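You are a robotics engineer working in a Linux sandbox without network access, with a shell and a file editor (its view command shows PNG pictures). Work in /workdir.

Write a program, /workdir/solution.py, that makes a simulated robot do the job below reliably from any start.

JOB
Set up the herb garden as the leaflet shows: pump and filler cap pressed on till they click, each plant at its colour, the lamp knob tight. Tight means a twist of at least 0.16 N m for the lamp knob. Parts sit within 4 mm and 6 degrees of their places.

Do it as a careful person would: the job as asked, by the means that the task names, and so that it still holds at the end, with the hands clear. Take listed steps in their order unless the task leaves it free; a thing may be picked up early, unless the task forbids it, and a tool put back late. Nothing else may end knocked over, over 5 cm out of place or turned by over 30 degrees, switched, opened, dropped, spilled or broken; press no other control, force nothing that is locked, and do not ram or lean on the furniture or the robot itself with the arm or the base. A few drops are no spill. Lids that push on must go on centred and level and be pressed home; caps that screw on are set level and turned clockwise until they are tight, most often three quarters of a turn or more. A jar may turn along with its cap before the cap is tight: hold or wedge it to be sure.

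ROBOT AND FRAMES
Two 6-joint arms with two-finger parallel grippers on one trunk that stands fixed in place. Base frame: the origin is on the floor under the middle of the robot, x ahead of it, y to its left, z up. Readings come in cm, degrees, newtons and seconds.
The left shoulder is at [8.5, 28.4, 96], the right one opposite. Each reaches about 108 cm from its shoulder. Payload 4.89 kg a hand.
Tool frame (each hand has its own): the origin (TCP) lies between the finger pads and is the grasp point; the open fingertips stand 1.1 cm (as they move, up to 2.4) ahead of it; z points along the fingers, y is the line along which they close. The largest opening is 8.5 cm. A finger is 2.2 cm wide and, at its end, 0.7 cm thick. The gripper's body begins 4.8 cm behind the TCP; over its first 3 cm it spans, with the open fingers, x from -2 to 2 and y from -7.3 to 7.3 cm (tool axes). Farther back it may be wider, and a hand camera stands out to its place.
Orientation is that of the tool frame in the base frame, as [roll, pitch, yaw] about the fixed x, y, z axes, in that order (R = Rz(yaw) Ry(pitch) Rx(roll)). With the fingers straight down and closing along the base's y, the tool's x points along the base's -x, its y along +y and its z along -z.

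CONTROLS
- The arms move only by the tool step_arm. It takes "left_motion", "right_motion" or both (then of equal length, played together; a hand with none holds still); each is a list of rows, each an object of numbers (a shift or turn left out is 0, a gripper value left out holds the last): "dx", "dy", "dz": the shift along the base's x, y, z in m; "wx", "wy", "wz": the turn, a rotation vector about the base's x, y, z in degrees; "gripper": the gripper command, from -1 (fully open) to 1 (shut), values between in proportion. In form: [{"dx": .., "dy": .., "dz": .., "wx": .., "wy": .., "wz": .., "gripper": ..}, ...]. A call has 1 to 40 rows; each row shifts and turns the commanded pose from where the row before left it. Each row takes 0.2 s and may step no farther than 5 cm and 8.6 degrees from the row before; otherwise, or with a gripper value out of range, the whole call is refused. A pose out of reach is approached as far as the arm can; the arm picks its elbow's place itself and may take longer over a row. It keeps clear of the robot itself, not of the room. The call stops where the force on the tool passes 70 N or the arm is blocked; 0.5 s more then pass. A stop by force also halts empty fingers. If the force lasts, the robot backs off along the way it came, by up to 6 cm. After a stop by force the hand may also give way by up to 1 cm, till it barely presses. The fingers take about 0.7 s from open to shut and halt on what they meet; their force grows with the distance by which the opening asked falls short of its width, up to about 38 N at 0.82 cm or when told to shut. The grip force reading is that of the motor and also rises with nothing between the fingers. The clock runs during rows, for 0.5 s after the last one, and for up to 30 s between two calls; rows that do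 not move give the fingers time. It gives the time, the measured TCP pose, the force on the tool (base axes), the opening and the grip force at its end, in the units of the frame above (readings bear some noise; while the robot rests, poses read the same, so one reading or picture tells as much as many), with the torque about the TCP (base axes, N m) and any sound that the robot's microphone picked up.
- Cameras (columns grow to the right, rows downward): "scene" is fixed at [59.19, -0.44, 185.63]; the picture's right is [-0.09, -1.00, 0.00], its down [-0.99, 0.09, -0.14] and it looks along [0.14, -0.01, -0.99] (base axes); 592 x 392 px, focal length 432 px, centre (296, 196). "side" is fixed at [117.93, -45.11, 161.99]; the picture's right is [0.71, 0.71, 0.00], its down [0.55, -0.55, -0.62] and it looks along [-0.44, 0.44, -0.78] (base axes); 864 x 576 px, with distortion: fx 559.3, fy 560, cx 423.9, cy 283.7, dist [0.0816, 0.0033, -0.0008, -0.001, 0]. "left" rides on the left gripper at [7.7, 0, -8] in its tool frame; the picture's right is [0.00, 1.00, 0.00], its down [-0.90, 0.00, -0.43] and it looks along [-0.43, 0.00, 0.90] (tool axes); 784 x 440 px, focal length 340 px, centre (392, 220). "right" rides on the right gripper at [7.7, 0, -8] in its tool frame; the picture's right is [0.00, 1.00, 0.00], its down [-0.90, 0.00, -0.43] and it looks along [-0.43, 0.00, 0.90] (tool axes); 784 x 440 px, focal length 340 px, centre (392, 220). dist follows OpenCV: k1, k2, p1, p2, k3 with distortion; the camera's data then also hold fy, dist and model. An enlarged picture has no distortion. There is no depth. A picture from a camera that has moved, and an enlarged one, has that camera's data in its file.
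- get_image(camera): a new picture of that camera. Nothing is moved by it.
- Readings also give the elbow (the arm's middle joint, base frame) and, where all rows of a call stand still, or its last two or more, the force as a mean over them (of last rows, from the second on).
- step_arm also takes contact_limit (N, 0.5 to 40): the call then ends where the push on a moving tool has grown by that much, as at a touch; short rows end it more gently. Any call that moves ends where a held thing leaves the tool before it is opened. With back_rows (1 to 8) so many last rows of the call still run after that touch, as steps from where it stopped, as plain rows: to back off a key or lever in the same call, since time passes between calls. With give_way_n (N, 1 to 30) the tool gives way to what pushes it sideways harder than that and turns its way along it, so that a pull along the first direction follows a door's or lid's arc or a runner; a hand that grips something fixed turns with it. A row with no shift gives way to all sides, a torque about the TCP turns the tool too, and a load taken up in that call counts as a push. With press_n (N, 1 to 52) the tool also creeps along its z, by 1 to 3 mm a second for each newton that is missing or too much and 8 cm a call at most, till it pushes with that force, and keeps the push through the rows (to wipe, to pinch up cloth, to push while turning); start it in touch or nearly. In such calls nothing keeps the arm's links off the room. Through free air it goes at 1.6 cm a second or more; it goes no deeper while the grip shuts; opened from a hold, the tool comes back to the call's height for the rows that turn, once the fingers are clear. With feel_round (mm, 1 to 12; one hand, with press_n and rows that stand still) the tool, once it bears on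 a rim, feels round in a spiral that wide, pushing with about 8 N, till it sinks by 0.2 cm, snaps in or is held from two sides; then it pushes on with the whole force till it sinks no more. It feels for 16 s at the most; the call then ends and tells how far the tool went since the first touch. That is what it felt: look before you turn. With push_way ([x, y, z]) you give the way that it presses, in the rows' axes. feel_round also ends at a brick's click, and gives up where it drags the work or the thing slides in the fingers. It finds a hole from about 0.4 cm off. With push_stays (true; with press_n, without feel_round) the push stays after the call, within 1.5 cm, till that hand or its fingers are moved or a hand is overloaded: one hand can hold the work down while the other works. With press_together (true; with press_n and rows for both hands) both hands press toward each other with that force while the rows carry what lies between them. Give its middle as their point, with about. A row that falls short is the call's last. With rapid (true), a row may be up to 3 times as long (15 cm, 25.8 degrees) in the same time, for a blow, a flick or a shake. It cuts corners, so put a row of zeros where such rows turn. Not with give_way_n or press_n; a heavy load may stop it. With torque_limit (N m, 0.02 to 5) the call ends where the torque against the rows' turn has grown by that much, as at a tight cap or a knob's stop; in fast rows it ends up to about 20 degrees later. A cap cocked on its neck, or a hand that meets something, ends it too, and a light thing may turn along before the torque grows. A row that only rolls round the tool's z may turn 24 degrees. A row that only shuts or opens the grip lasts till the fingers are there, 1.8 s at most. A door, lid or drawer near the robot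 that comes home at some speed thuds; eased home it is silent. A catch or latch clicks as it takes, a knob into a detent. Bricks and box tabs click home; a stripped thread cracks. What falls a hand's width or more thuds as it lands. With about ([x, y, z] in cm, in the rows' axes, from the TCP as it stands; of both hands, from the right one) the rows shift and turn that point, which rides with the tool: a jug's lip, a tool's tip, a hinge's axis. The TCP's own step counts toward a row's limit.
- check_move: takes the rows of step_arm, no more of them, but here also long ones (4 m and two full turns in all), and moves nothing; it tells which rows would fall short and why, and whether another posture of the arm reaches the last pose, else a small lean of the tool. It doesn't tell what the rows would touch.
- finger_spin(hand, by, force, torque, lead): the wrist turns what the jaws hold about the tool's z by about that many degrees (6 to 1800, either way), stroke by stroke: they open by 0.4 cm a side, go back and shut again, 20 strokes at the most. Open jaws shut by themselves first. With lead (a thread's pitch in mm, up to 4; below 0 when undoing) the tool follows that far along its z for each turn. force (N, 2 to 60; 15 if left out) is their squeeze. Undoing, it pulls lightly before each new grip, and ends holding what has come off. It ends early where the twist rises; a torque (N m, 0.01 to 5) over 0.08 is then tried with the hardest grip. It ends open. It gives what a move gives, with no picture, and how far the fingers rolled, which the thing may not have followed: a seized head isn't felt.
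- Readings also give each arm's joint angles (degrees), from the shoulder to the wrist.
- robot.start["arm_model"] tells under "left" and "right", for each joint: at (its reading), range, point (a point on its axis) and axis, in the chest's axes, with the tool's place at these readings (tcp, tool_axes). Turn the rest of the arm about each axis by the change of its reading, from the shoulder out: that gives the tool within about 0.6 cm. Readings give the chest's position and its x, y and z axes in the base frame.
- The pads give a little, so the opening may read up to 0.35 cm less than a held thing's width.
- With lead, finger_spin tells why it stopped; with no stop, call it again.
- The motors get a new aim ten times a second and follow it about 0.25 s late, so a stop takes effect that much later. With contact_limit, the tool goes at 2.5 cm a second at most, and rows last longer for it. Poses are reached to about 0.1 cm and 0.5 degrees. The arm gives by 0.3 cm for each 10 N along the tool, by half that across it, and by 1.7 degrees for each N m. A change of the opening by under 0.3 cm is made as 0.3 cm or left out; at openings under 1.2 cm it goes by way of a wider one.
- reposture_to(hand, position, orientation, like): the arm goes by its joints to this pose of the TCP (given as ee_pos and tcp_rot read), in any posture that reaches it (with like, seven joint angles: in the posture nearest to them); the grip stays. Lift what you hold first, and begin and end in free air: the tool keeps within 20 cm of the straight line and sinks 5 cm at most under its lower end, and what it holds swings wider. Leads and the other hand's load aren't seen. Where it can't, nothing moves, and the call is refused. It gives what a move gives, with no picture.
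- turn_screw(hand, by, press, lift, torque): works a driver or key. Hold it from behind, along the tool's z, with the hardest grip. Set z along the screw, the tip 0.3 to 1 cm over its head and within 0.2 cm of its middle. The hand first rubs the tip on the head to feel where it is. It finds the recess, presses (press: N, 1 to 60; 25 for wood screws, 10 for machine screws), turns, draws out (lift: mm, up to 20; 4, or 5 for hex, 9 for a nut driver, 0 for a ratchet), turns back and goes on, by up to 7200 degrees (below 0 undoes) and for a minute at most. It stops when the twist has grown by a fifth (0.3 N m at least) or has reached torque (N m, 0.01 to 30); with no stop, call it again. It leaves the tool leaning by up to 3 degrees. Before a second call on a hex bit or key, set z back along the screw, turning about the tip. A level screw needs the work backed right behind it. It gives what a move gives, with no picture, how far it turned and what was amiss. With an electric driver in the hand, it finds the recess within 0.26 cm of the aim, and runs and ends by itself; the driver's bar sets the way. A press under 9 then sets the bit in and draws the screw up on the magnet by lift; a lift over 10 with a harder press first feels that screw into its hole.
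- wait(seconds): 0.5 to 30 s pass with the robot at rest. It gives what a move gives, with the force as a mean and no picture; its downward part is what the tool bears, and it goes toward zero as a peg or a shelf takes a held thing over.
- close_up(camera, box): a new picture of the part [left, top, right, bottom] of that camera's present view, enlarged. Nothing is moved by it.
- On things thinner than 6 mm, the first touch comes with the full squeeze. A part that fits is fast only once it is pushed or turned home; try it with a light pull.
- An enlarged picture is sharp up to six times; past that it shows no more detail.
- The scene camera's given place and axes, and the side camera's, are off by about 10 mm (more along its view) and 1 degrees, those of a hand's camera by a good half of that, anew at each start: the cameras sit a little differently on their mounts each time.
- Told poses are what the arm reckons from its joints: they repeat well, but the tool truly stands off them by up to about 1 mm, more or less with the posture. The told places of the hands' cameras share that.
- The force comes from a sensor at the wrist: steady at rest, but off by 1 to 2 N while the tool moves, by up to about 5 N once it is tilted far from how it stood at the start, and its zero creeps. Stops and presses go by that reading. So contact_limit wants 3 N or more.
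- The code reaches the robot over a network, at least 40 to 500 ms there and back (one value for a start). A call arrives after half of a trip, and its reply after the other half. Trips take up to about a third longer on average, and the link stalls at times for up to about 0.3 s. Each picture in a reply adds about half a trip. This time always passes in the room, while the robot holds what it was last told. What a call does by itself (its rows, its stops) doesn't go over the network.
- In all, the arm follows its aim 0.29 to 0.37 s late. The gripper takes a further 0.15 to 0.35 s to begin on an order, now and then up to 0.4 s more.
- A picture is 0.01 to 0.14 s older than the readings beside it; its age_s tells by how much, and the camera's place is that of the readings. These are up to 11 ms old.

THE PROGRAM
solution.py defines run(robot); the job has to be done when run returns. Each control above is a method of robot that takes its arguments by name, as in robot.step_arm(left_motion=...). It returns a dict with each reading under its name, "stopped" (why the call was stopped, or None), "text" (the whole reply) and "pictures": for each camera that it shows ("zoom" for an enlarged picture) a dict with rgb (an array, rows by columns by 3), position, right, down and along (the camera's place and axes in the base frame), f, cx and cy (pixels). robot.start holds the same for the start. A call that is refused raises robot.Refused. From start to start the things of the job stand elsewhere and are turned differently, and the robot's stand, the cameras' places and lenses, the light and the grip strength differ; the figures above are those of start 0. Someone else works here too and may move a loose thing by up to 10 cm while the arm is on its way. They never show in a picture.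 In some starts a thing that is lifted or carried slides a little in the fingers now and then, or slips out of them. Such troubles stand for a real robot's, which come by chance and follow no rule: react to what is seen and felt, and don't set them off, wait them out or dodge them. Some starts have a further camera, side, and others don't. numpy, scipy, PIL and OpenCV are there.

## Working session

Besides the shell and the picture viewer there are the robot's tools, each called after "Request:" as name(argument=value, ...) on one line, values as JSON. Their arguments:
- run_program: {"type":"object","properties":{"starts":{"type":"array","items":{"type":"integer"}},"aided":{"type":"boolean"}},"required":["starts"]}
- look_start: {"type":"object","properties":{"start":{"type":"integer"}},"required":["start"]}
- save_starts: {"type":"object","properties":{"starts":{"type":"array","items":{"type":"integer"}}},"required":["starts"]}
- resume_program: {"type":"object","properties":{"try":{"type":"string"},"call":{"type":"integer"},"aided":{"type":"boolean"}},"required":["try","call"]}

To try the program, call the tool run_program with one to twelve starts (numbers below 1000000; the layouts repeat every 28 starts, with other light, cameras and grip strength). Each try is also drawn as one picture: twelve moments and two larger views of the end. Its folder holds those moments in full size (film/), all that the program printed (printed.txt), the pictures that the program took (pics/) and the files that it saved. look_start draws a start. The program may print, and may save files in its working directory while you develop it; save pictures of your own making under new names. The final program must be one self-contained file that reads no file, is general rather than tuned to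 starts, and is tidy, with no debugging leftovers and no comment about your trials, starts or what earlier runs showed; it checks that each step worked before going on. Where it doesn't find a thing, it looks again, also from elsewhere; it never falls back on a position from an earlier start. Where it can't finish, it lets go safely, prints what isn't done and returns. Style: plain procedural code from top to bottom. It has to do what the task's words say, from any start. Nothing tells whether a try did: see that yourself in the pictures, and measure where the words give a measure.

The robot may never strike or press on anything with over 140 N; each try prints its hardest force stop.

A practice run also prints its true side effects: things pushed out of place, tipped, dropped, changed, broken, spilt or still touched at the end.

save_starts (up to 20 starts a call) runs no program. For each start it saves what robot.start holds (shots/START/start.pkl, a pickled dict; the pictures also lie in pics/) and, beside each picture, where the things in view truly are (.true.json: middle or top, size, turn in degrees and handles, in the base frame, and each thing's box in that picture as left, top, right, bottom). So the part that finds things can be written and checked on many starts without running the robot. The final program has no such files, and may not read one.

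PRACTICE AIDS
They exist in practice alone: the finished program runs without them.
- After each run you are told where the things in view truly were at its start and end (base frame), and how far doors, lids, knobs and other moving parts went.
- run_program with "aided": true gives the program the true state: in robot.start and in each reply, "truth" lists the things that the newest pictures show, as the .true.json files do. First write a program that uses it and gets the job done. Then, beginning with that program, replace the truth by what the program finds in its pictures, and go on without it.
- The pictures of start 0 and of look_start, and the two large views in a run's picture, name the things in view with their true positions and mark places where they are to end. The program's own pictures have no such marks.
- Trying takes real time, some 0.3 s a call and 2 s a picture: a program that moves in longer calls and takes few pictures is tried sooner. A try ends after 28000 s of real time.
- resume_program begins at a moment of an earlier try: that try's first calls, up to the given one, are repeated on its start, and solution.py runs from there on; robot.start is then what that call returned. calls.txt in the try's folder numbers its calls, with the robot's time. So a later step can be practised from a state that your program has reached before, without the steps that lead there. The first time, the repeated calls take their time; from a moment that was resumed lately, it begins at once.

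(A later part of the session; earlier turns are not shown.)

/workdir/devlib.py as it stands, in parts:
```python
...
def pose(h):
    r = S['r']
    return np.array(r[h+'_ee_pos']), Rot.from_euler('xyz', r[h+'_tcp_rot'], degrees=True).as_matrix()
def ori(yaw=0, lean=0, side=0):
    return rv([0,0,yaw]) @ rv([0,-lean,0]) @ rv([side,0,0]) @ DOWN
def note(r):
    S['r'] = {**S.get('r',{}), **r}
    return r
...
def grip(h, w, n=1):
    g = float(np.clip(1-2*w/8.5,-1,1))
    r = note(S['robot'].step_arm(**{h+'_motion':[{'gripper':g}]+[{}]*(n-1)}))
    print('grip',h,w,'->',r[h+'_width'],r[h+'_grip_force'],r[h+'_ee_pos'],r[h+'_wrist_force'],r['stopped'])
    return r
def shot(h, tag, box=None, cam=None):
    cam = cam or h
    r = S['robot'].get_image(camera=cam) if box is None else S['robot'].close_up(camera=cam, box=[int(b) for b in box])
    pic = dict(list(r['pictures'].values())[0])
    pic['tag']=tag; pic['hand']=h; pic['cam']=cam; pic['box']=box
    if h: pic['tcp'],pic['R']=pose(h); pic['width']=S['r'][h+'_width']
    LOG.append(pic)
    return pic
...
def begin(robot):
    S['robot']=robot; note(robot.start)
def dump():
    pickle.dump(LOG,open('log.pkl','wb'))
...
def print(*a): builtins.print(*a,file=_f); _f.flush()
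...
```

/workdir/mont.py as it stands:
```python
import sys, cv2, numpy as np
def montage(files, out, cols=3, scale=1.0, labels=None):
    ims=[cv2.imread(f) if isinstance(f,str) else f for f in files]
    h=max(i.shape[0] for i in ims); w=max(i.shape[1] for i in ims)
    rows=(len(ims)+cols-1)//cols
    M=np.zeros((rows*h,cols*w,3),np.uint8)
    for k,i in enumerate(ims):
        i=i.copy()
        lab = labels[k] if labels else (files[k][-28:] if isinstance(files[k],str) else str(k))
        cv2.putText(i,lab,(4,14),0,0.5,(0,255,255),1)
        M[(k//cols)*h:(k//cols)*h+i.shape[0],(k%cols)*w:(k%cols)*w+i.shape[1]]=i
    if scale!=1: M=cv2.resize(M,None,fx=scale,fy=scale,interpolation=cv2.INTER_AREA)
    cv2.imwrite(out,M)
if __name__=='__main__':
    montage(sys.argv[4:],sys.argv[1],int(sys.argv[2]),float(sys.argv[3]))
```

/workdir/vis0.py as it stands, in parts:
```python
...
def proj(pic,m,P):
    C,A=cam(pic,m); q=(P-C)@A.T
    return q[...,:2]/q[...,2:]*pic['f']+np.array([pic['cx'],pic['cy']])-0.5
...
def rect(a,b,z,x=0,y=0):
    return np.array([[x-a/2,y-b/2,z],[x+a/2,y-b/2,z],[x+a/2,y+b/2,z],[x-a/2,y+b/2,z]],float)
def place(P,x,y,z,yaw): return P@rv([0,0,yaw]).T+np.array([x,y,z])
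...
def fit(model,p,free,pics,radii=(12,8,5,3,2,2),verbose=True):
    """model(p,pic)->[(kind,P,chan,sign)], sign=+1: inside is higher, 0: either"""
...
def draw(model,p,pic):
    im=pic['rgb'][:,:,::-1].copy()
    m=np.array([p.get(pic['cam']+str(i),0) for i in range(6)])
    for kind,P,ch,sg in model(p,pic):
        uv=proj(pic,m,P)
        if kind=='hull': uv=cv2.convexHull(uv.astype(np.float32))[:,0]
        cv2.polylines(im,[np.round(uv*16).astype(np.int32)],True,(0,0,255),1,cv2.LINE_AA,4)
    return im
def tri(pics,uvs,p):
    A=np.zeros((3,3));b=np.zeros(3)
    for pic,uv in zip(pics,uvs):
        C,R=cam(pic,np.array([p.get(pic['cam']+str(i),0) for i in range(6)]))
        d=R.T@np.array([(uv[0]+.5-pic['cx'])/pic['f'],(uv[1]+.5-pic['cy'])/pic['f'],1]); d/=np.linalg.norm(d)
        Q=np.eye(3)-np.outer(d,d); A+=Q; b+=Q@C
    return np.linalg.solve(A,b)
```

View /workdir/v/a.png

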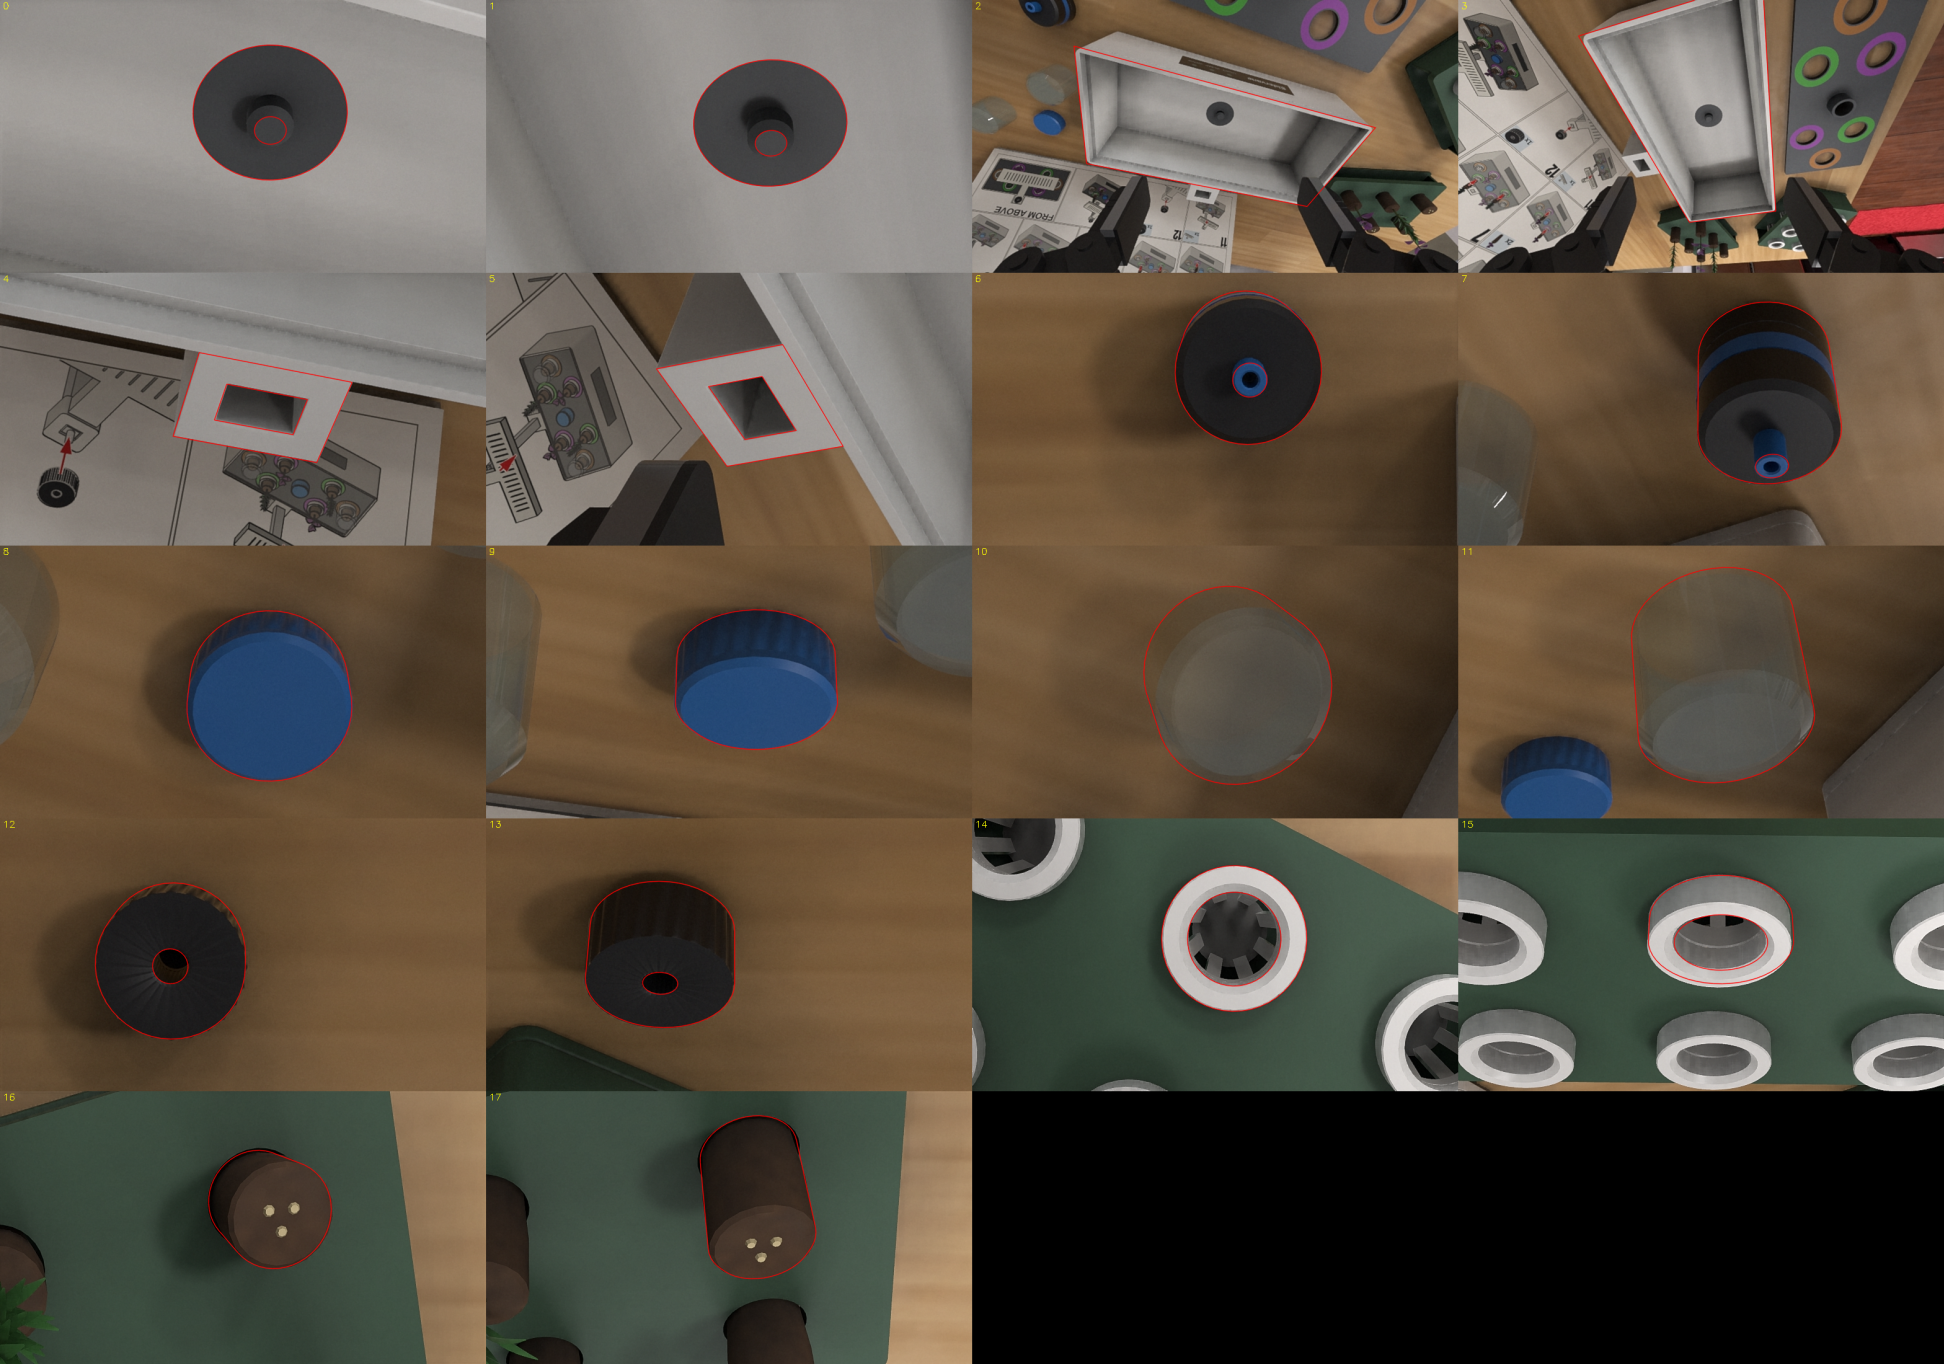

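```bash
cd /workdir; cat > m3.py <<'EOF'
from vis0 import *
from mont import montage
L=pickle.load(open('runs/004_start0/log.pkl','rb'))
cal=pickle.load(open('cal4.pkl','rb'))
np.set_printoptions(precision=2,suppress=True)
s=tri([L[35],L[37],L[39]],[(365.5,414),(399.5,424.7),(349,404.6)],cal); print('stud',s)
a=tri([L[35],L[37],L[39]],[(340.7,190.5),(332,214),(356.4,174)],cal); b=tri([L[35],L[37],L[39]],[(452,221),(473,217.7),(431,226)],cal); c=tri([L[35],L[39]],[(283,218),(272.4,193)],cal)
print(a,b,c,np.linalg.norm(a-b),np.linalg.norm(a-c),np.degrees(np.arctan2(*(b-a)[1::-1])))
k=1.183
t=lambda x,y,ox,oy:((x-ox)*k,(y-oy)*k)
a=tri([L[35],L[37],L[39]],[t(293,1394,0,1116),t(1622,1407,1325.3,1116),t(962,1741,662.7,1488)],cal); b=tri([L[35],L[37],L[39]],[t(353,1407,0,1116),t(1702,1409,1325.3,1116),t(1003,1776,662.7,1488)],cal);print('tenon top',a,b)
a=tri([L[35],L[37]],[t(293,1385,0,1116),t(1620,1398,1325.3,1116)],cal); b=tri([L[35],L[37]],[t(362,1399,0,1116),t(1708,1400,1325.3,1116)],cal);print('tenon',a,b,np.linalg.norm(a-b))
ims=[]
def go(name,model,p0,stages,ids,show=2):
    print('##',name); p={**cal,**p0}; pics=[L[i] for i in ids]
    for n,(free,rad) in enumerate(stages): p=fit(model,p,free.split(),pics,rad,n==len(stages)-1)
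    ims.extend(draw(model,p,L[i]) for i in ids[:show]); return p
pl=lambda P,p: place(P,p['x'],p['y'],p.get('z',0),p.get('yaw',0))
h=tri([L[27],L[29],L[31],L[33]],[t(321,72,0,0),t(982,147,662.7,0),t(1785,137,1325.3,0),t(247,586,0,372)],cal); print(h)
p=go('hub',lambda p,pic:[('loop',pl(rect(p['A'],p['B'],0),p),'L',-1),('loop',pl(rect(p['C'],p['D'],-.08,p['o']),p),'W',-1)],dict(x=h[0],y=h[1],z=h[2],yaw=-2,A=1.1,B=1.5,C=3.2,D=3.4,o=0),[('x y yaw',(20,12)),('x y z yaw A B C D o',(12,8,5,3,3))],[27,29,31,33],4)
def lamp(p,pic):
    return [('hull',pl(np.r_[rect(p['A'],p['B'],p['h0'],p['o']),rect(p['A'],p['B'],p['h1'],p['o'])],p),'W',-1),('loop',pl(rect(p['C'],p['D'],p['h2'],-3.9),p),'W',-1)]+[('loop',pl(rect(p['sl'],.25,p['h3'],p['o'],(i-7)*p['sp']),p),'L',-1) for i in range(15)]
go('lamp',lamp,dict(x=h[0],y=h[1],z=74,yaw=p['yaw'],A=5,B=22,o=-8.7,h0=.2,h1=1.4,C=5,D=2.4,h2=1.6,sl=3.2,h3=1.5,sp=1.2),[('A B o h1 D',(16,12,8,6)),('A B o h0 h1 D h2',(6,4,3)),('A B o h0 h1 D h2 sl h3 sp',(3,2,2))],[28,30,32,34],4)
montage(ims,'v/a.png',4,0.62)
montage([L[i]['rgb'][:,:,::-1] for i in (48,50,36,38)],'v/b.png',2,1)
EOF
python3 m3.py
```

```text
stud [ 92.57 -36.55  94.64]
[ 91.4  -36.91  91.84] [ 92.62 -35.35  91.82] [ 92.48 -37.76  91.83] 1.9772168318304175 1.3724531414376602 51.86787591213242
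tenon top [ 91.73 -36.8   93.63] [ 92.58 -35.81  93.65]
tenon [ 91.69 -36.8   93.54] [ 92.6  -35.7   93.51] 1.4291157939106984
[ 73.5  -30.12  75.76]
## hub
{'x': 73.476, 'y': -30.147, 'z': 75.799, 'yaw': -2.044, 'A': 1.061, 'B': 1.43, 'C': 3.157, 'D': 3.391, 'o': -0.076} n 891 med 0.862
  per pic [0.53, 1.41, 1.85, 0.49]
## lamp
{'A': 5.66, 'B': 23.031, 'o': -8.667, 'h0': -0.474, 'h1': 1.318, 'D': 2.649, 'h2': 1.508, 'sl': 3.222, 'h3': 1.387, 'sp': 1.222} n 817 med 0.546
  per pic [0.54, 0.72, 0.67, 0.4]
```

View /workdir/v/a.png

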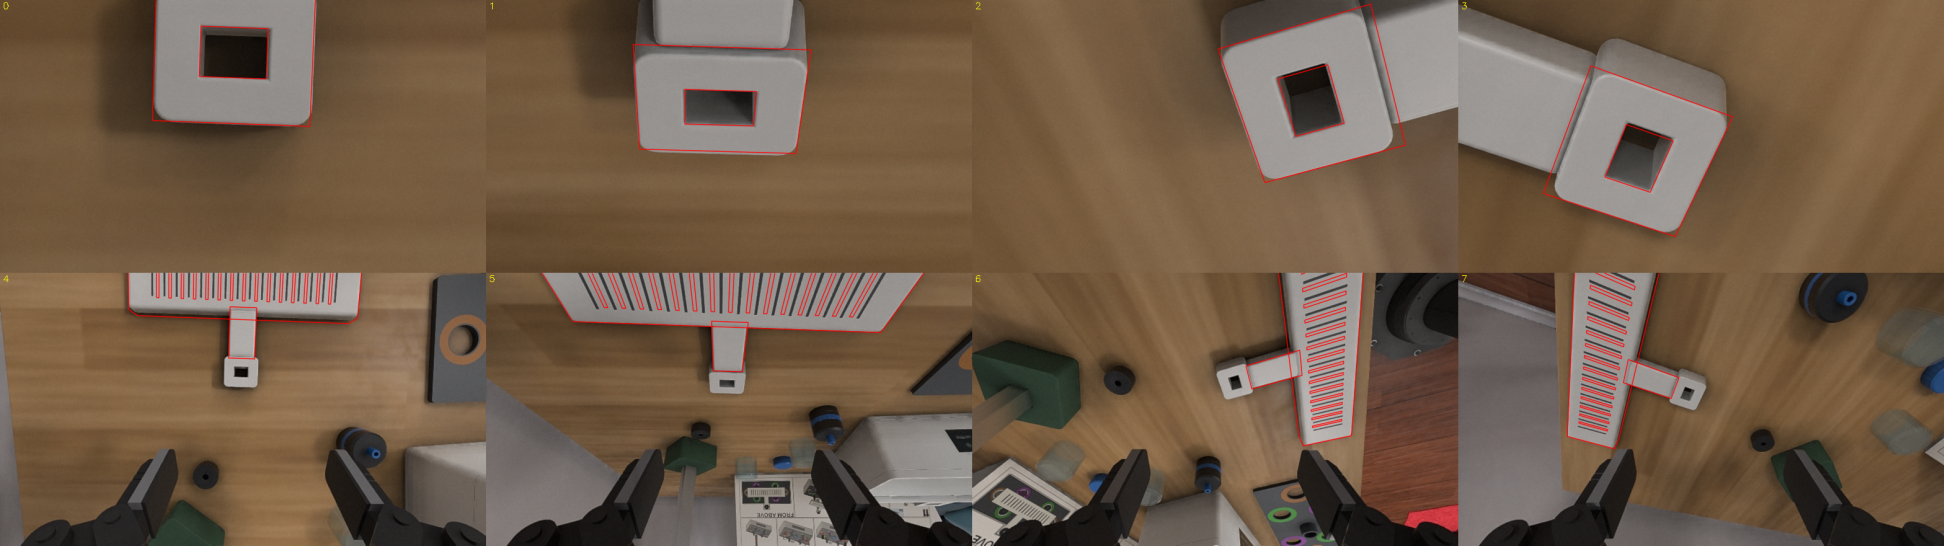

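```bash
cd /workdir; cat >> vis0.py <<'EOF'
def ortho(pic,cal,x,y,z,yaw,w,h,res,grid=1):
    # image up = +x of the frame, right = -y
    v,u=np.mgrid[0:int(h*res),0:int(w*res)]
    P=place(np.stack([h/2-(v+.5)/res,w/2-(u+.5)/res,0*u],-1),x,y,z,yaw)
    uv=proj(pic,np.array([cal.get(pic.get('cam','')+str(i),0) for i in range(6)]),P).astype(np.float32)
    im=cv2.remap(pic['rgb'][:,:,::-1].copy(),uv[...,0],uv[...,1],cv2.INTER_LINEAR)
    if grid:
        o=im.copy()
        for k in np.arange(-int(w/2/grid),int(w/2/grid)+1): cv2.line(o,(int((w/2+k*grid)*res),0),(int((w/2+k*grid)*res),9999),(0,255,255) if k%5 else (0,0,255),1)
        for k in np.arange(-int(h/2/grid),int(h/2/grid)+1): cv2.line(o,(0,int((h/2+k*grid)*res)),(9999,int((h/2+k*grid)*res)),(0,255,255) if k%5 else (0,0,255),1)
        im=cv2.addWeighted(im,.7,o,.3,0)
    return im
EOF
cat > m4.py <<'EOF'
from vis0 import *
from mont import montage
L=pickle.load(open('runs/004_start0/log.pkl','rb'))
cal=pickle.load(open('cal4.pkl','rb'))
ims=[]
def go(name,model,p0,stages,ids,show=2):
    print('##',name); p={**cal,**p0}; pics=[L[i] for i in ids]
    for n,(free,rad) in enumerate(stages): p=fit(model,p,free.split(),pics,rad,n==len(stages)-1)
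    ims.extend(draw(model,p,L[i]) for i in ids[:show]); return p
pl=lambda P,p: place(P,p['x'],p['y'],p.get('z',0),p.get('yaw',0))
def lamp(p,pic):
    return [('loop',pl(rect(p['sl'],p['sw'],p['h3'],p['o'],(i-7.5)*p['sp']),p),'L',-1) for i in range(16)]
go('lamp',lamp,dict(x=73.476,y=-30.147,z=74,yaw=-2.04,o=-8.7,sl=3.4,sw=.2,h3=1.4,sp=1.2),[('o h3 sp',(4,3)),('o sl sw h3 sp yaw',(3,2,2))],[28,30,32,34],0)
a=ortho(L[28],cal,67.5,-29.93,75.4,-2.04,26,18,28)
b=ortho(L[48],cal,71.8,34.45,78.5,-26,26,18,28)
c=ortho(L[53],cal,94.3,36,77.4,17,26,18,28)
d=ortho(L[38],cal,92.57,-36.55,78,-38.1,13,9,56)
montage([a,b,c,d],'v/a.png',2)
ims=[]
for s in (0,4,9,10,11,12):
    d=pickle.load(open(f'shots/{s}/start.pkl','rb'))
    ims.append(ortho(d['pictures']['scene'],{},90,0,74,0,160,90,4,10))
montage(ims,'v/b.png',3)
EOF
python3 m4.py
```

```text
## lamp
{'o': -8.657, 'sl': 3.228, 'sw': 0.195, 'h3': 1.58, 'sp': 1.2, 'yaw': -1.926} n 1781 med 0.148
  per pic [0.41, 0.13, 0.11, 0.1]
```

View /workdir/v/a.png

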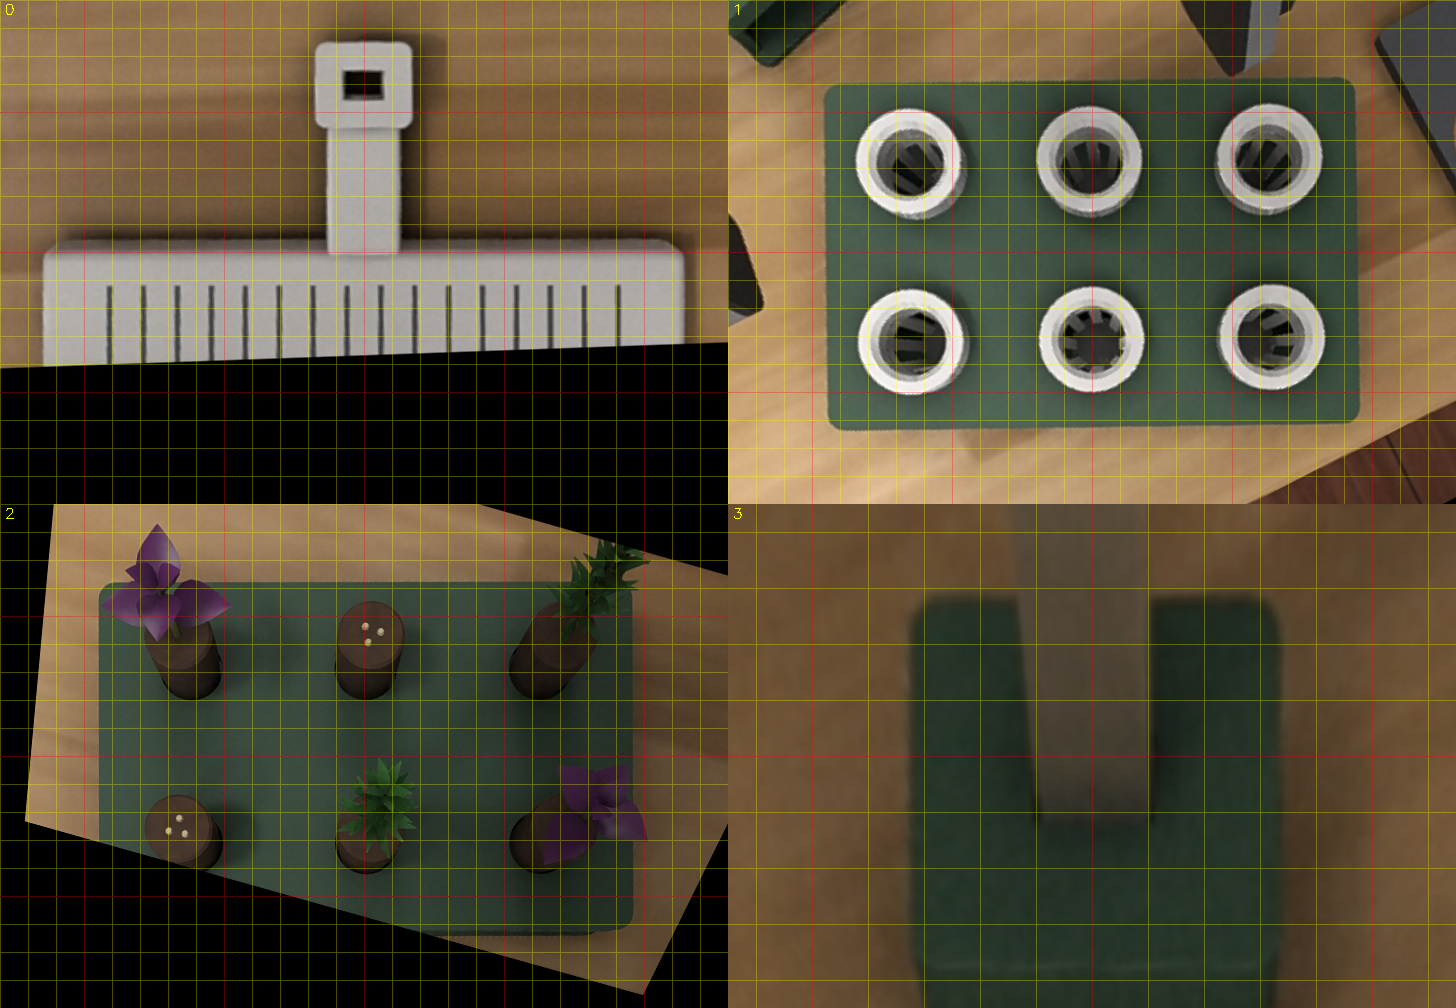

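View /workdir/v/b.png

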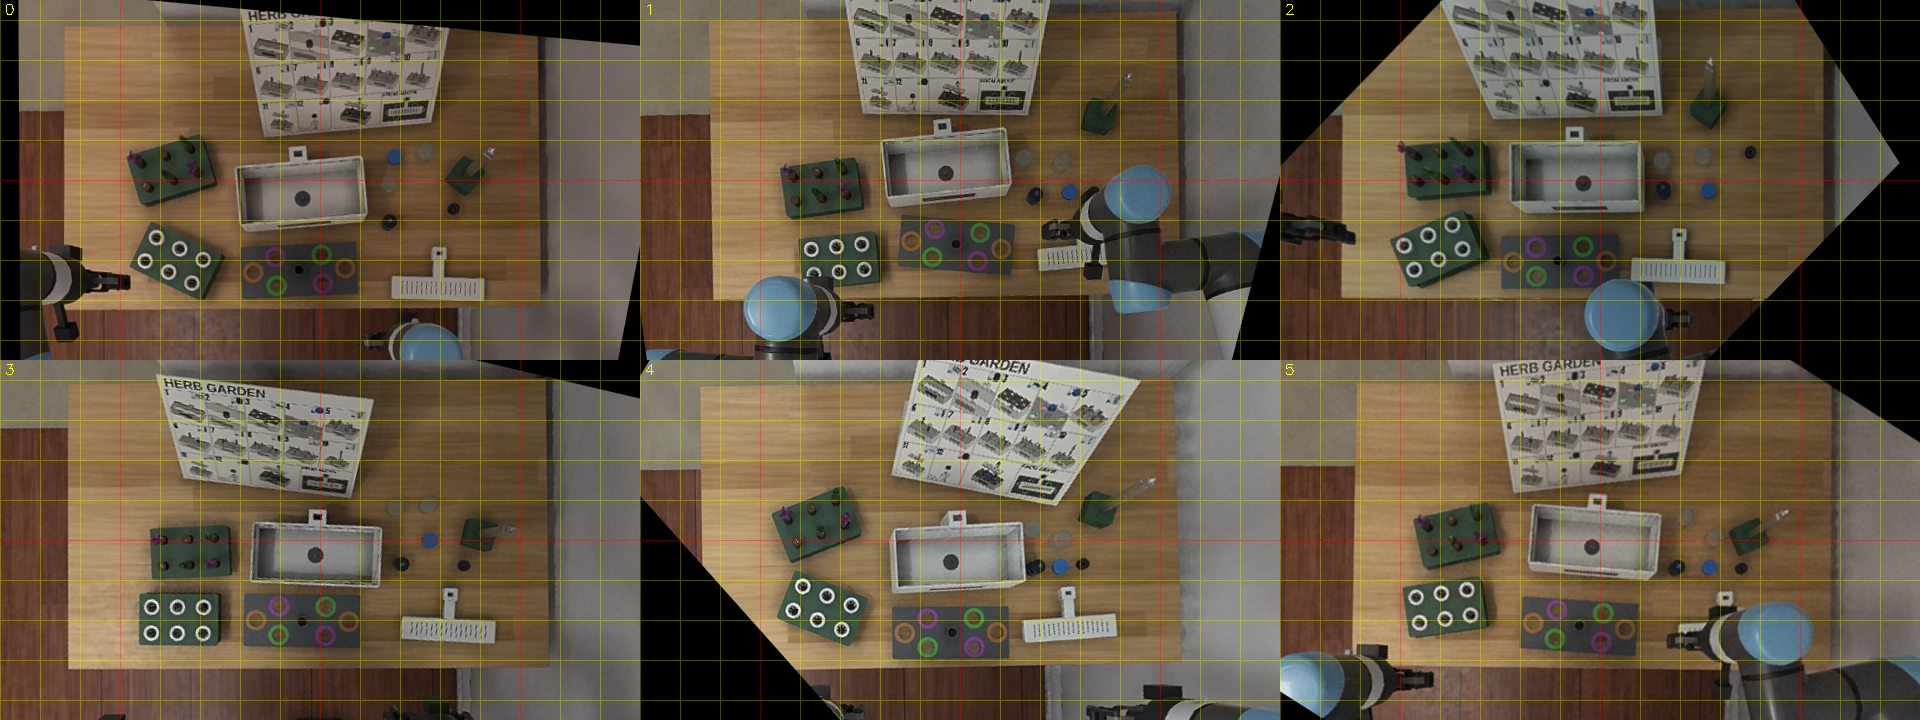

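```bash
cd /workdir; cat > e3.py <<'EOF'
def say(r): print('   ',[l for l in r['text'].split('\n') if not l.startswith(('left','right','chest','t:'))], r['right_ee_pos'], r['right_wrist_force'], r['right_width'], {k:r[k] for k in r if not k.startswith(('left','right','chest','t','pictures'))})
def run(robot):
    begin(robot)
    go('left',[55,42,108],ori())
    h='right'
    go(h,[81,-27,85],ori(90))
    go(h,[76,-17,85],ori(90))
    for w in (0.0,1.4,2.2,3.6,4.4,6.0):
        grip(h,w,2); go(h,[73,-15,77.5],ori(0))
        r=go(h,[73,-15,74.5],step=0.1,contact_limit=5); say(r)
        r=note(robot.wait(seconds=0.5)); print('touch',w,r[h+'_width'],r[h+'_ee_pos'],r[h+'_wrist_force'])
        go(h,[73,-15,79])
        shot(h,'fingers')
    R=ori(20,12)
    P=np.array([81.156,-17.671,77.4])
    go(h,P+[0,0,6],R,grip=1-2*5.6/8.5); go(h,P,R,step=1.5,still=2); grip(h,0); 
    go(h,P+[0,0,12],R,still=2); shot(h,'pumpheld')
    T=np.array([87.512,3.716,77.4+.75])
    go(h,T+[0,0,11],R); go(h,T+[0,0,2],R,step=1.5,still=2); shot(h,'pumpover')
    r=go(h,T+[0,0,-.5],R,step=.1,contact_limit=6); say(r)
    r=note(robot.step_arm(right_motion=[{}]*10,press_n=30,push_way=[0,0,-1])); say(r)
    r=note(robot.step_arm(right_motion=[{}]*5)); say(r)
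    grip(h,5.4); go(h,T+[0,0,12],R,still=2); shot(h,'pumpdone')
    P=np.array([69.59,4.67,77.05]); R=ori(20,12)
    go(h,P+[0,0,6],R); go(h,P,R,step=1.5,still=2); grip(h,0)
    go(h,P+[0,0,10],R,still=2); shot(h,'deckheld')
    T=np.array([87.52,3.72,P[2]+7.65]); R=ori(22.2,12)
    go(h,T+[0,0,2.5],R,still=2); shot(h,'deckover')
    r=go(h,T+[0,0,-.6],R,step=.1,contact_limit=6); say(r)
    shot(h,'deckin')
    r=go(h,T+[-14,0,0],R,step=1); say(r)
    grip(h,5.4); go(h,T+[-14,0,12],R,still=2); shot(h,'deckdone')
    go(h,[60,-30,105],ori())
    dump()
EOF
cat devlib.py e3.py > solution.py
```

```text
(no output)
```

Request:
run_program(starts=[0])

```text
start 0: the program ran to its end; ended at 110 s after 67 calls; force stops 0; side effects: none; picture: runs/005_start0/film.png
truly, at the start (base frame, cm): garden tank middle [89.2, 4.0, 78.1], turned -85.0 degrees; planting deck middle [69.6, 4.8, 75.1], turned -88.0 degrees; grow basket middle [71.7, 41.4, 76.9], turned -116.0 degrees; purple basil seedling middle [95.5, 42.8, 78.8], turned -73.0 degrees; grow basket middle [69.0, 35.8, 76.9], turned -116.0 degrees; purple basil seedling middle [93.1, 29.1, 78.8], turned -23.0 degrees; grow basket middle [66.3, 30.2, 76.9], turned -116.0 degrees; rosemary seedling middle [99.1, 30.9, 79.9], turned 27.0 degrees; grow basket middle [77.3, 38.7, 76.9], turned -116.0 degrees; rosemary seedling middle [91.3, 35.1, 79.9], turned 77.0 degrees; grow basket middle [74.6, 33.1, 76.9], turned -116.0 degrees; seed plug middle [89.6, 41.0, 77.2], turned 127.0 degrees; grow basket middle [71.9, 27.5, 76.9], turned -116.0 degrees; seed plug middle [97.3, 36.8, 77.2], turned 177.0 degrees; clear dome middle [90.4, -17.7, 75.8], turned -64.0 degrees; clear dome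 middle [98.4, -26.5, 75.8], turned -104.0 degrees
truly, at the end (base frame, cm): garden tank middle [83.9, 5.2, 78.1], turned -74.0 degrees; planting deck middle [67.9, 4.3, 75.1], turned -77.0 degrees; grow basket middle [71.7, 41.4, 76.9], turned -116.0 degrees; purple basil seedling middle [95.5, 42.8, 78.8], turned -73.0 degrees; grow basket middle [69.0, 35.8, 76.9], turned -116.0 degrees; purple basil seedling middle [93.1, 29.1, 78.8], turned -23.0 degrees; grow basket middle [66.3, 30.2, 76.9], turned -116.0 degrees; rosemary seedling middle [99.1, 30.9, 79.9], turned 27.0 degrees; grow basket middle [77.3, 38.7, 76.9], turned -116.0 degrees; rosemary seedling middle [91.3, 35.1, 79.9], turned 77.0 degrees; grow basket middle [74.6, 33.1, 76.9], turned -116.0 degrees; seed plug middle [89.6, 41.0, 77.2], turned 127.0 degrees; grow basket middle [71.9, 27.5, 76.9], turned -116.0 degrees; seed plug middle [97.3, 36.8, 77.2], turned 177.0 degrees; clear dome middle [90.4, -17.7, 75.8], turned -64.0 degrees; clear dome middle [98.4, -26.5, 75.8], turned -104.0 degrees
```

```bash
cd /workdir; d=$(ls -d runs/* | tail -1); echo $d; grep -v "^go.*stop None" $d/out.txt | cut -c1-330; python3 - <<EOF
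import pickle,cv2
from mont import montage
L=pickle.load(open('$d/log.pkl','rb'))
def m(ids,out): montage([L[i]['rgb'][:,:,::-1] for i in ids],out,3,0.7,[f"{i} {L[i]['tag']}" for i in ids])
m([0,3,6,7,8,9,10,11,12],'v/a.png')
EOF
```

```text
runs/005_start0
grip right 0.0 -> 0.0 28.3 [75.94, -16.92, 85.12] [-0.7, -0.1, 0.5] None
go right [ 73.  -15.   74.5] err [0.1  0.01 1.88] [-0.   0.   0.1] F [-0.6, -0.6, 0.7] stop stopped in row 15 (right hand): the force on the tool changed by as much as was asked; the commanded pose now lies on the row's line, as far along as the tool got pics [] t 14.5 real 1.3
    ["stopped in row 15 (right hand): the force on the tool changed by as much as was asked; the commanded pose now lies on the row's line, as far along as the tool got"] [73.1, -14.99, 76.38] [-0.6, -0.6, 0.7] 0.0 {'stopped': "stopped in row 15 (right hand): the force on the tool changed by as much as was asked; the commanded p
touch 0.0 0.0 [73.1, -14.99, 76.38] [-0.6, -0.4, 0.2]
grip right 1.4 -> 1.4 0.1 [72.91, -15.05, 78.94] [-0.8, -0.3, -0.2] None
go right [ 73.  -15.   74.5] err [0.06 0.01 1.93] [-0.  -0.1  0. ] F [0.4, -0.2, 1.2] stop stopped in row 16 (right hand): the force on the tool changed by as much as was asked; the commanded pose now lies on the row's line, as far along as the tool got pics [] t 22.7 real 1.1
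    ["stopped in row 16 (right hand): the force on the tool changed by as much as was asked; the commanded pose now lies on the row's line, as far along as the tool got"] [73.06, -14.99, 76.43] [0.4, -0.2, 1.2] 1.4 {'stopped': "stopped in row 16 (right hand): the force on the tool changed by as much as was asked; the commanded p
touch 1.4 1.4 [73.06, -14.99, 76.43] [0.5, -0.2, 0.2]
grip right 2.2 -> 2.21 0.1 [72.96, -14.98, 78.98] [-0.8, -0.1, 0.1] None
go right [ 73.  -15.   74.5] err [ 0.03 -0.03  1.89] [-0.  -0.1  0. ] F [-0.8, -0.2, 0.4] stop stopped in row 15 (right hand): the force on the tool changed by as much as was asked; the commanded pose now lies on the row's line, as far along as the tool got pics [] t 30.8 real 1.0
    ["stopped in row 15 (right hand): the force on the tool changed by as much as was asked; the commanded pose now lies on the row's line, as far along as the tool got"] [73.03, -15.03, 76.39] [-0.8, -0.2, 0.4] 2.21 {'stopped': "stopped in row 15 (right hand): the force on the tool changed by as much as was asked; the commanded
touch 2.2 2.21 [73.03, -15.03, 76.4] [-1.1, -0.4, 0.1]
grip right 3.6 -> 3.59 0.0 [73.02, -15.02, 78.99] [0.0, -0.5, 0.3] None
go right [ 73.  -15.   74.5] err [-0.03  0.02  1.79] [ 0.  -0.1 -0. ] F [-0.4, 0.3, 1.1] stop stopped in row 15 (right hand): the force on the tool changed by as much as was asked; the commanded pose now lies on the row's line, as far along as the tool got pics [] t 38.7 real 1.0
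    ["stopped in row 15 (right hand): the force on the tool changed by as much as was asked; the commanded pose now lies on the row's line, as far along as the tool got"] [72.97, -14.98, 76.29] [-0.4, 0.3, 1.1] 3.59 {'stopped': "stopped in row 15 (right hand): the force on the tool changed by as much as was asked; the commanded 
touch 3.6 3.59 [72.97, -14.98, 76.29] [-0.4, 0.2, 0.5]
grip right 4.4 -> 4.39 0.0 [72.95, -15.01, 78.96] [-0.3, -0.1, -0.4] None
go right [ 73.  -15.   74.5] err [0.04 0.01 1.67] [0. 0. 0.] F [-0.4, -0.1, 0.8] stop stopped in row 18 (right hand): the force on the tool changed by as much as was asked; the commanded pose now lies on the row's line, as far along as the tool got pics [] t 47.1 real 1.1
    ["stopped in row 18 (right hand): the force on the tool changed by as much as was asked; the commanded pose now lies on the row's line, as far along as the tool got"] [73.04, -14.99, 76.17] [-0.4, -0.1, 0.8] 4.39 {'stopped': "stopped in row 18 (right hand): the force on the tool changed by as much as was asked; the commanded
touch 4.4 4.39 [73.04, -14.99, 76.17] [-0.5, -0.1, 0.3]
grip right 6.0 -> 6.01 0.1 [73.03, -14.97, 78.96] [0.6, -0.6, -0.4] None
go right [ 73.  -15.   74.5] err [-0.03 -0.02  1.36] [0. 0. 0.] F [-0.8, 0.0, 0.5] stop stopped in row 21 (right hand): the force on the tool changed by as much as was asked; the commanded pose now lies on the row's line, as far along as the tool got pics [] t 56.4 real 1.6
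    ["stopped in row 21 (right hand): the force on the tool changed by as much as was asked; the commanded pose now lies on the row's line, as far along as the tool got"] [72.97, -15.02, 75.86] [-0.8, 0.0, 0.5] 6.01 {'stopped': "stopped in row 21 (right hand): the force on the tool changed by as much as was asked; the commanded 
touch 6.0 6.01 [72.97, -15.02, 75.86] [-1.0, 0.3, 0.0]
grip right 0 -> 3.56 38.0 [81.16, -17.68, 77.46] [-0.8, 0.0, -0.1] None
go right [87.51  3.72 77.65] err [0.04 0.05 0.73] [0.06 0.13 0.12] F [0.1, 0.3, 1.2] stop stopped in row 23 (right hand): the force on the tool changed by as much as was asked; the commanded pose now lies on the row's line, as far along as the tool got pics [] t 74.9 real 2.7
    ["stopped in row 23 (right hand): the force on the tool changed by as much as was asked; the commanded pose now lies on the row's line, as far along as the tool got"] [87.55, 3.77, 78.38] [0.1, 0.3, 1.2] 3.51 {'stopped': "stopped in row 23 (right hand): the force on the tool changed by as much as was asked; the commanded pos
    ['heard: snap'] [87.49, 3.78, 78.26] [-8.8, -4.2, 30.3] 3.51 {'stopped': None, 'heard': 'snap'}
    [] [87.49, 3.78, 78.25] [-9.3, -4.4, 30.2] 3.51 {'stopped': None}
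grip right 5.4 -> 5.41 0.0 [87.49, 3.78, 78.26] [-0.5, -0.1, -0.6] None
grip right 0 -> 2.91 37.5 [69.55, 4.73, 77.14] [-0.7, 1.1, 0.6] None
go right [69.59  4.67 87.05] err [ 0.02 -0.06 -0.06] [ 0.07 -0.19 -0.2 ] F [-0.8, 0.2, -0.6] stop stopped in row 4 (right hand): the held thing left the tool; the commanded pose is now the measured one pics [] t 90.2 real 0.6
    [] [87.49, 3.69, 84.15] [-0.5, 0.5, -0.9] 0.0 {'stopped': None}
    [] [73.52, 3.69, 84.68] [-0.4, -0.1, -0.2] 0.0 {'stopped': None}
grip right 5.4 -> 5.36 0.0 [73.53, 3.69, 84.7] [-0.2, -0.3, -0.4] None
```

View /workdir/v/a.png

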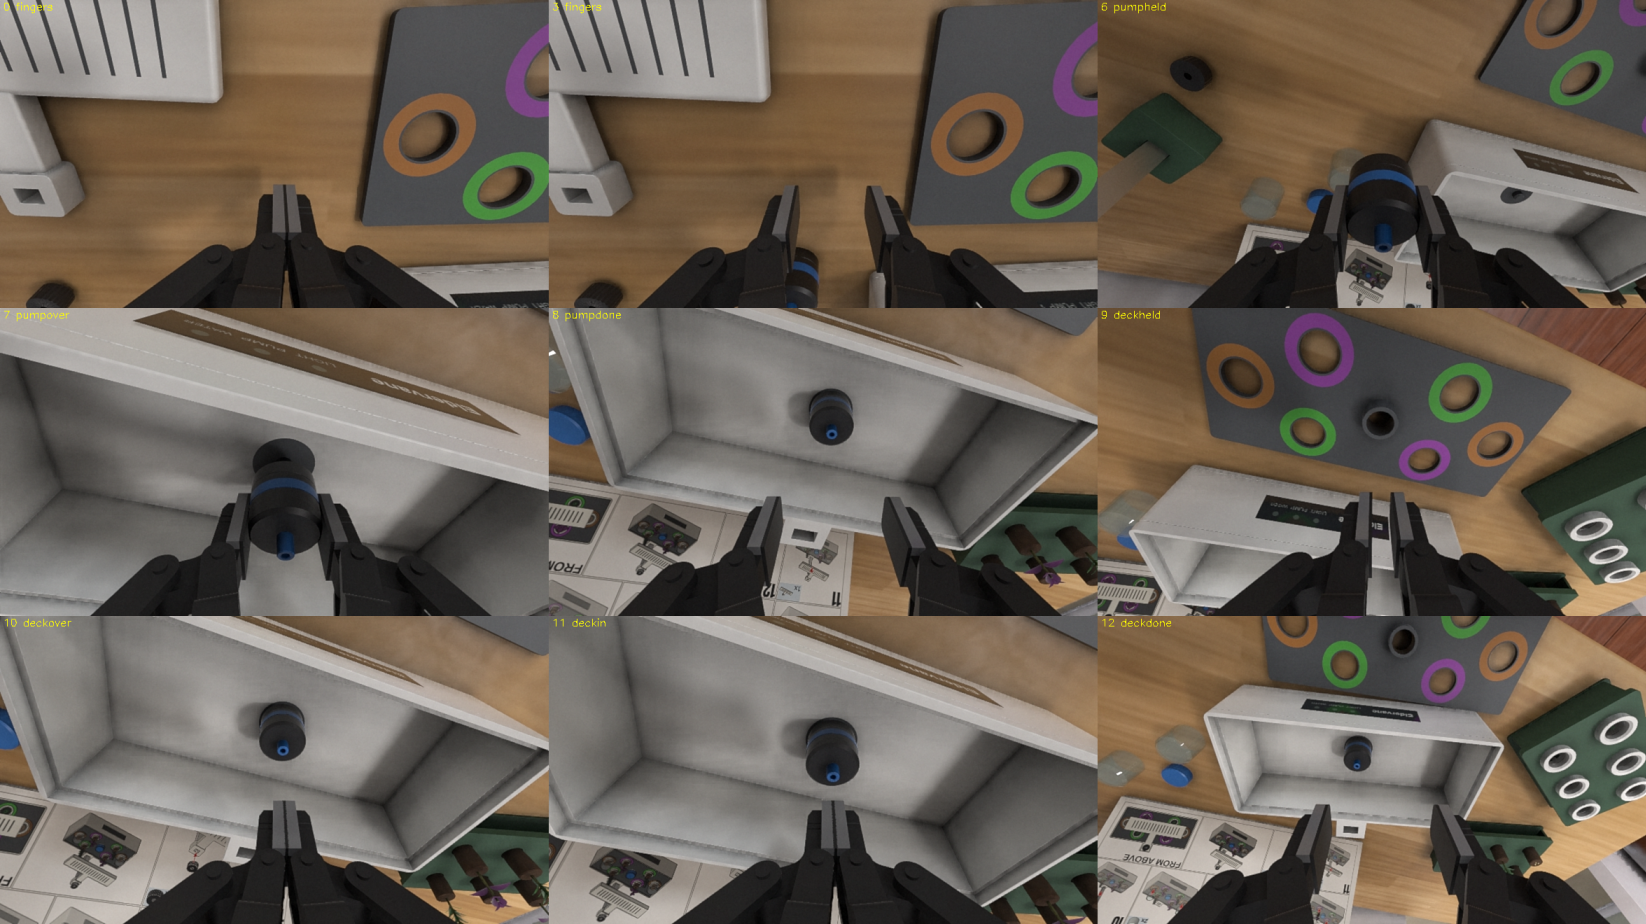

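```bash
cd /workdir; d=$(ls -d runs/* | tail -1); sed -n 50,62p $d/calls.txt; cat > e4.py <<'EOF'
def say(r): print('   ',r['right_ee_pos'], r['right_wrist_force'], r['right_wrist_torque'], r['right_width'], r.get('heard'))
def run(robot):
    begin(robot)
    h='right'
    go('left',[55,42,108],ori())
    P=np.array([69.59,4.67,77.05]); R=ori(20,12)
    go(h,P+[0,0,14],R,grip=1-2*5.4/8.5);go(h,P+[0,0,6],R); go(h,P,R,step=1.5,still=2); grip(h,0)
    for i in range(5):
        r=go(h,P+[0,0,1+i],R,still=2); say(r)
    shot(h,'deckheld')
    r=go(h,P+[0,0,10],R,still=10); say(r)
    T=np.array([87.52,3.72,P[2]+7.65]); R=ori(22.2,12)
    go(h,T+[0,0,2.5],R,still=2); shot(h,'deckover')
    r=go(h,T+[0,0,-.6],R,step=.1,contact_limit=6); say(r)
    shot(h,'deckin')
    z=pose(h)[0][2]
    r=go(h,[T[0]-15,T[1],z],R,step=1); say(r)
    grip(h,5.4); go(h,T+[-15,0,12],R,still=2); shot(h,'deckdone')
    go(h,[60,-30,105],ori())
    dump()
EOF
cat devlib.py e4.py > solution.py
```

```text
50 79.3 s step_arm
51 81.5 s step_arm
52 83.2 s step_arm
53 83.2 s get_image
54 85.0 s step_arm
55 86.9 s step_arm
56 89.0 s step_arm
57 90.2 s step_arm
58 90.3 s get_image
59 92.4 s step_arm
60 92.5 s get_image
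61 99.4 s step_arm
62 99.5 s get_image
```

Request:
run_program(starts=[0])

```text
start 0: the program ran to its end; ended at 36 s after 21 calls; force stops 0; side effects: none; picture: runs/006_start0/film.png
truly, at the start (base frame, cm): garden tank middle [89.2, 4.0, 78.1], turned -85.0 degrees; planting deck middle [69.6, 4.8, 75.1], turned -88.0 degrees; grow basket middle [71.7, 41.4, 76.9], turned -116.0 degrees; purple basil seedling middle [95.5, 42.8, 78.8], turned -73.0 degrees; grow basket middle [69.0, 35.8, 76.9], turned -116.0 degrees; purple basil seedling middle [93.1, 29.1, 78.8], turned -23.0 degrees; grow basket middle [66.3, 30.2, 76.9], turned -116.0 degrees; rosemary seedling middle [99.1, 30.9, 79.9], turned 27.0 degrees; grow basket middle [77.3, 38.7, 76.9], turned -116.0 degrees; rosemary seedling middle [91.3, 35.1, 79.9], turned 77.0 degrees; grow basket middle [74.6, 33.1, 76.9], turned -116.0 degrees; seed plug middle [89.6, 41.0, 77.2], turned 127.0 degrees; grow basket middle [71.9, 27.5, 76.9], turned -116.0 degrees; seed plug middle [97.3, 36.8, 77.2], turned 177.0 degrees; clear dome middle [90.4, -17.7, 75.8], turned -64.0 degrees; clear dome middle [98.4, -26.5, 75.8], turned -104.0 degrees
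truly, at the end (base frame, cm): garden tank middle [89.2, 4.0, 78.1], turned -85.0 degrees; planting deck middle [72.5, 3.7, 75.1], turned -84.0 degrees; grow basket middle [71.7, 41.4, 76.9], turned -116.0 degrees; purple basil seedling middle [95.5, 42.8, 78.8], turned -73.0 degrees; grow basket middle [69.0, 35.8, 76.9], turned -116.0 degrees; purple basil seedling middle [93.1, 29.1, 78.8], turned -23.0 degrees; grow basket middle [66.3, 30.2, 76.9], turned -116.0 degrees; rosemary seedling middle [99.1, 30.9, 79.9], turned 27.0 degrees; grow basket middle [77.3, 38.7, 76.9], turned -116.0 degrees; rosemary seedling middle [91.3, 35.1, 79.9], turned 77.0 degrees; grow basket middle [74.6, 33.1, 76.9], turned -116.0 degrees; seed plug middle [89.6, 41.0, 77.2], turned 127.0 degrees; grow basket middle [71.9, 27.5, 76.9], turned -116.0 degrees; seed plug middle [97.3, 36.8, 77.2], turned 177.0 degrees; clear dome middle [90.4, -17.7, 75.8], turned -64.0 degrees; clear dome middle [98.4, -26.5, 75.8], turned -104.0 degrees
```

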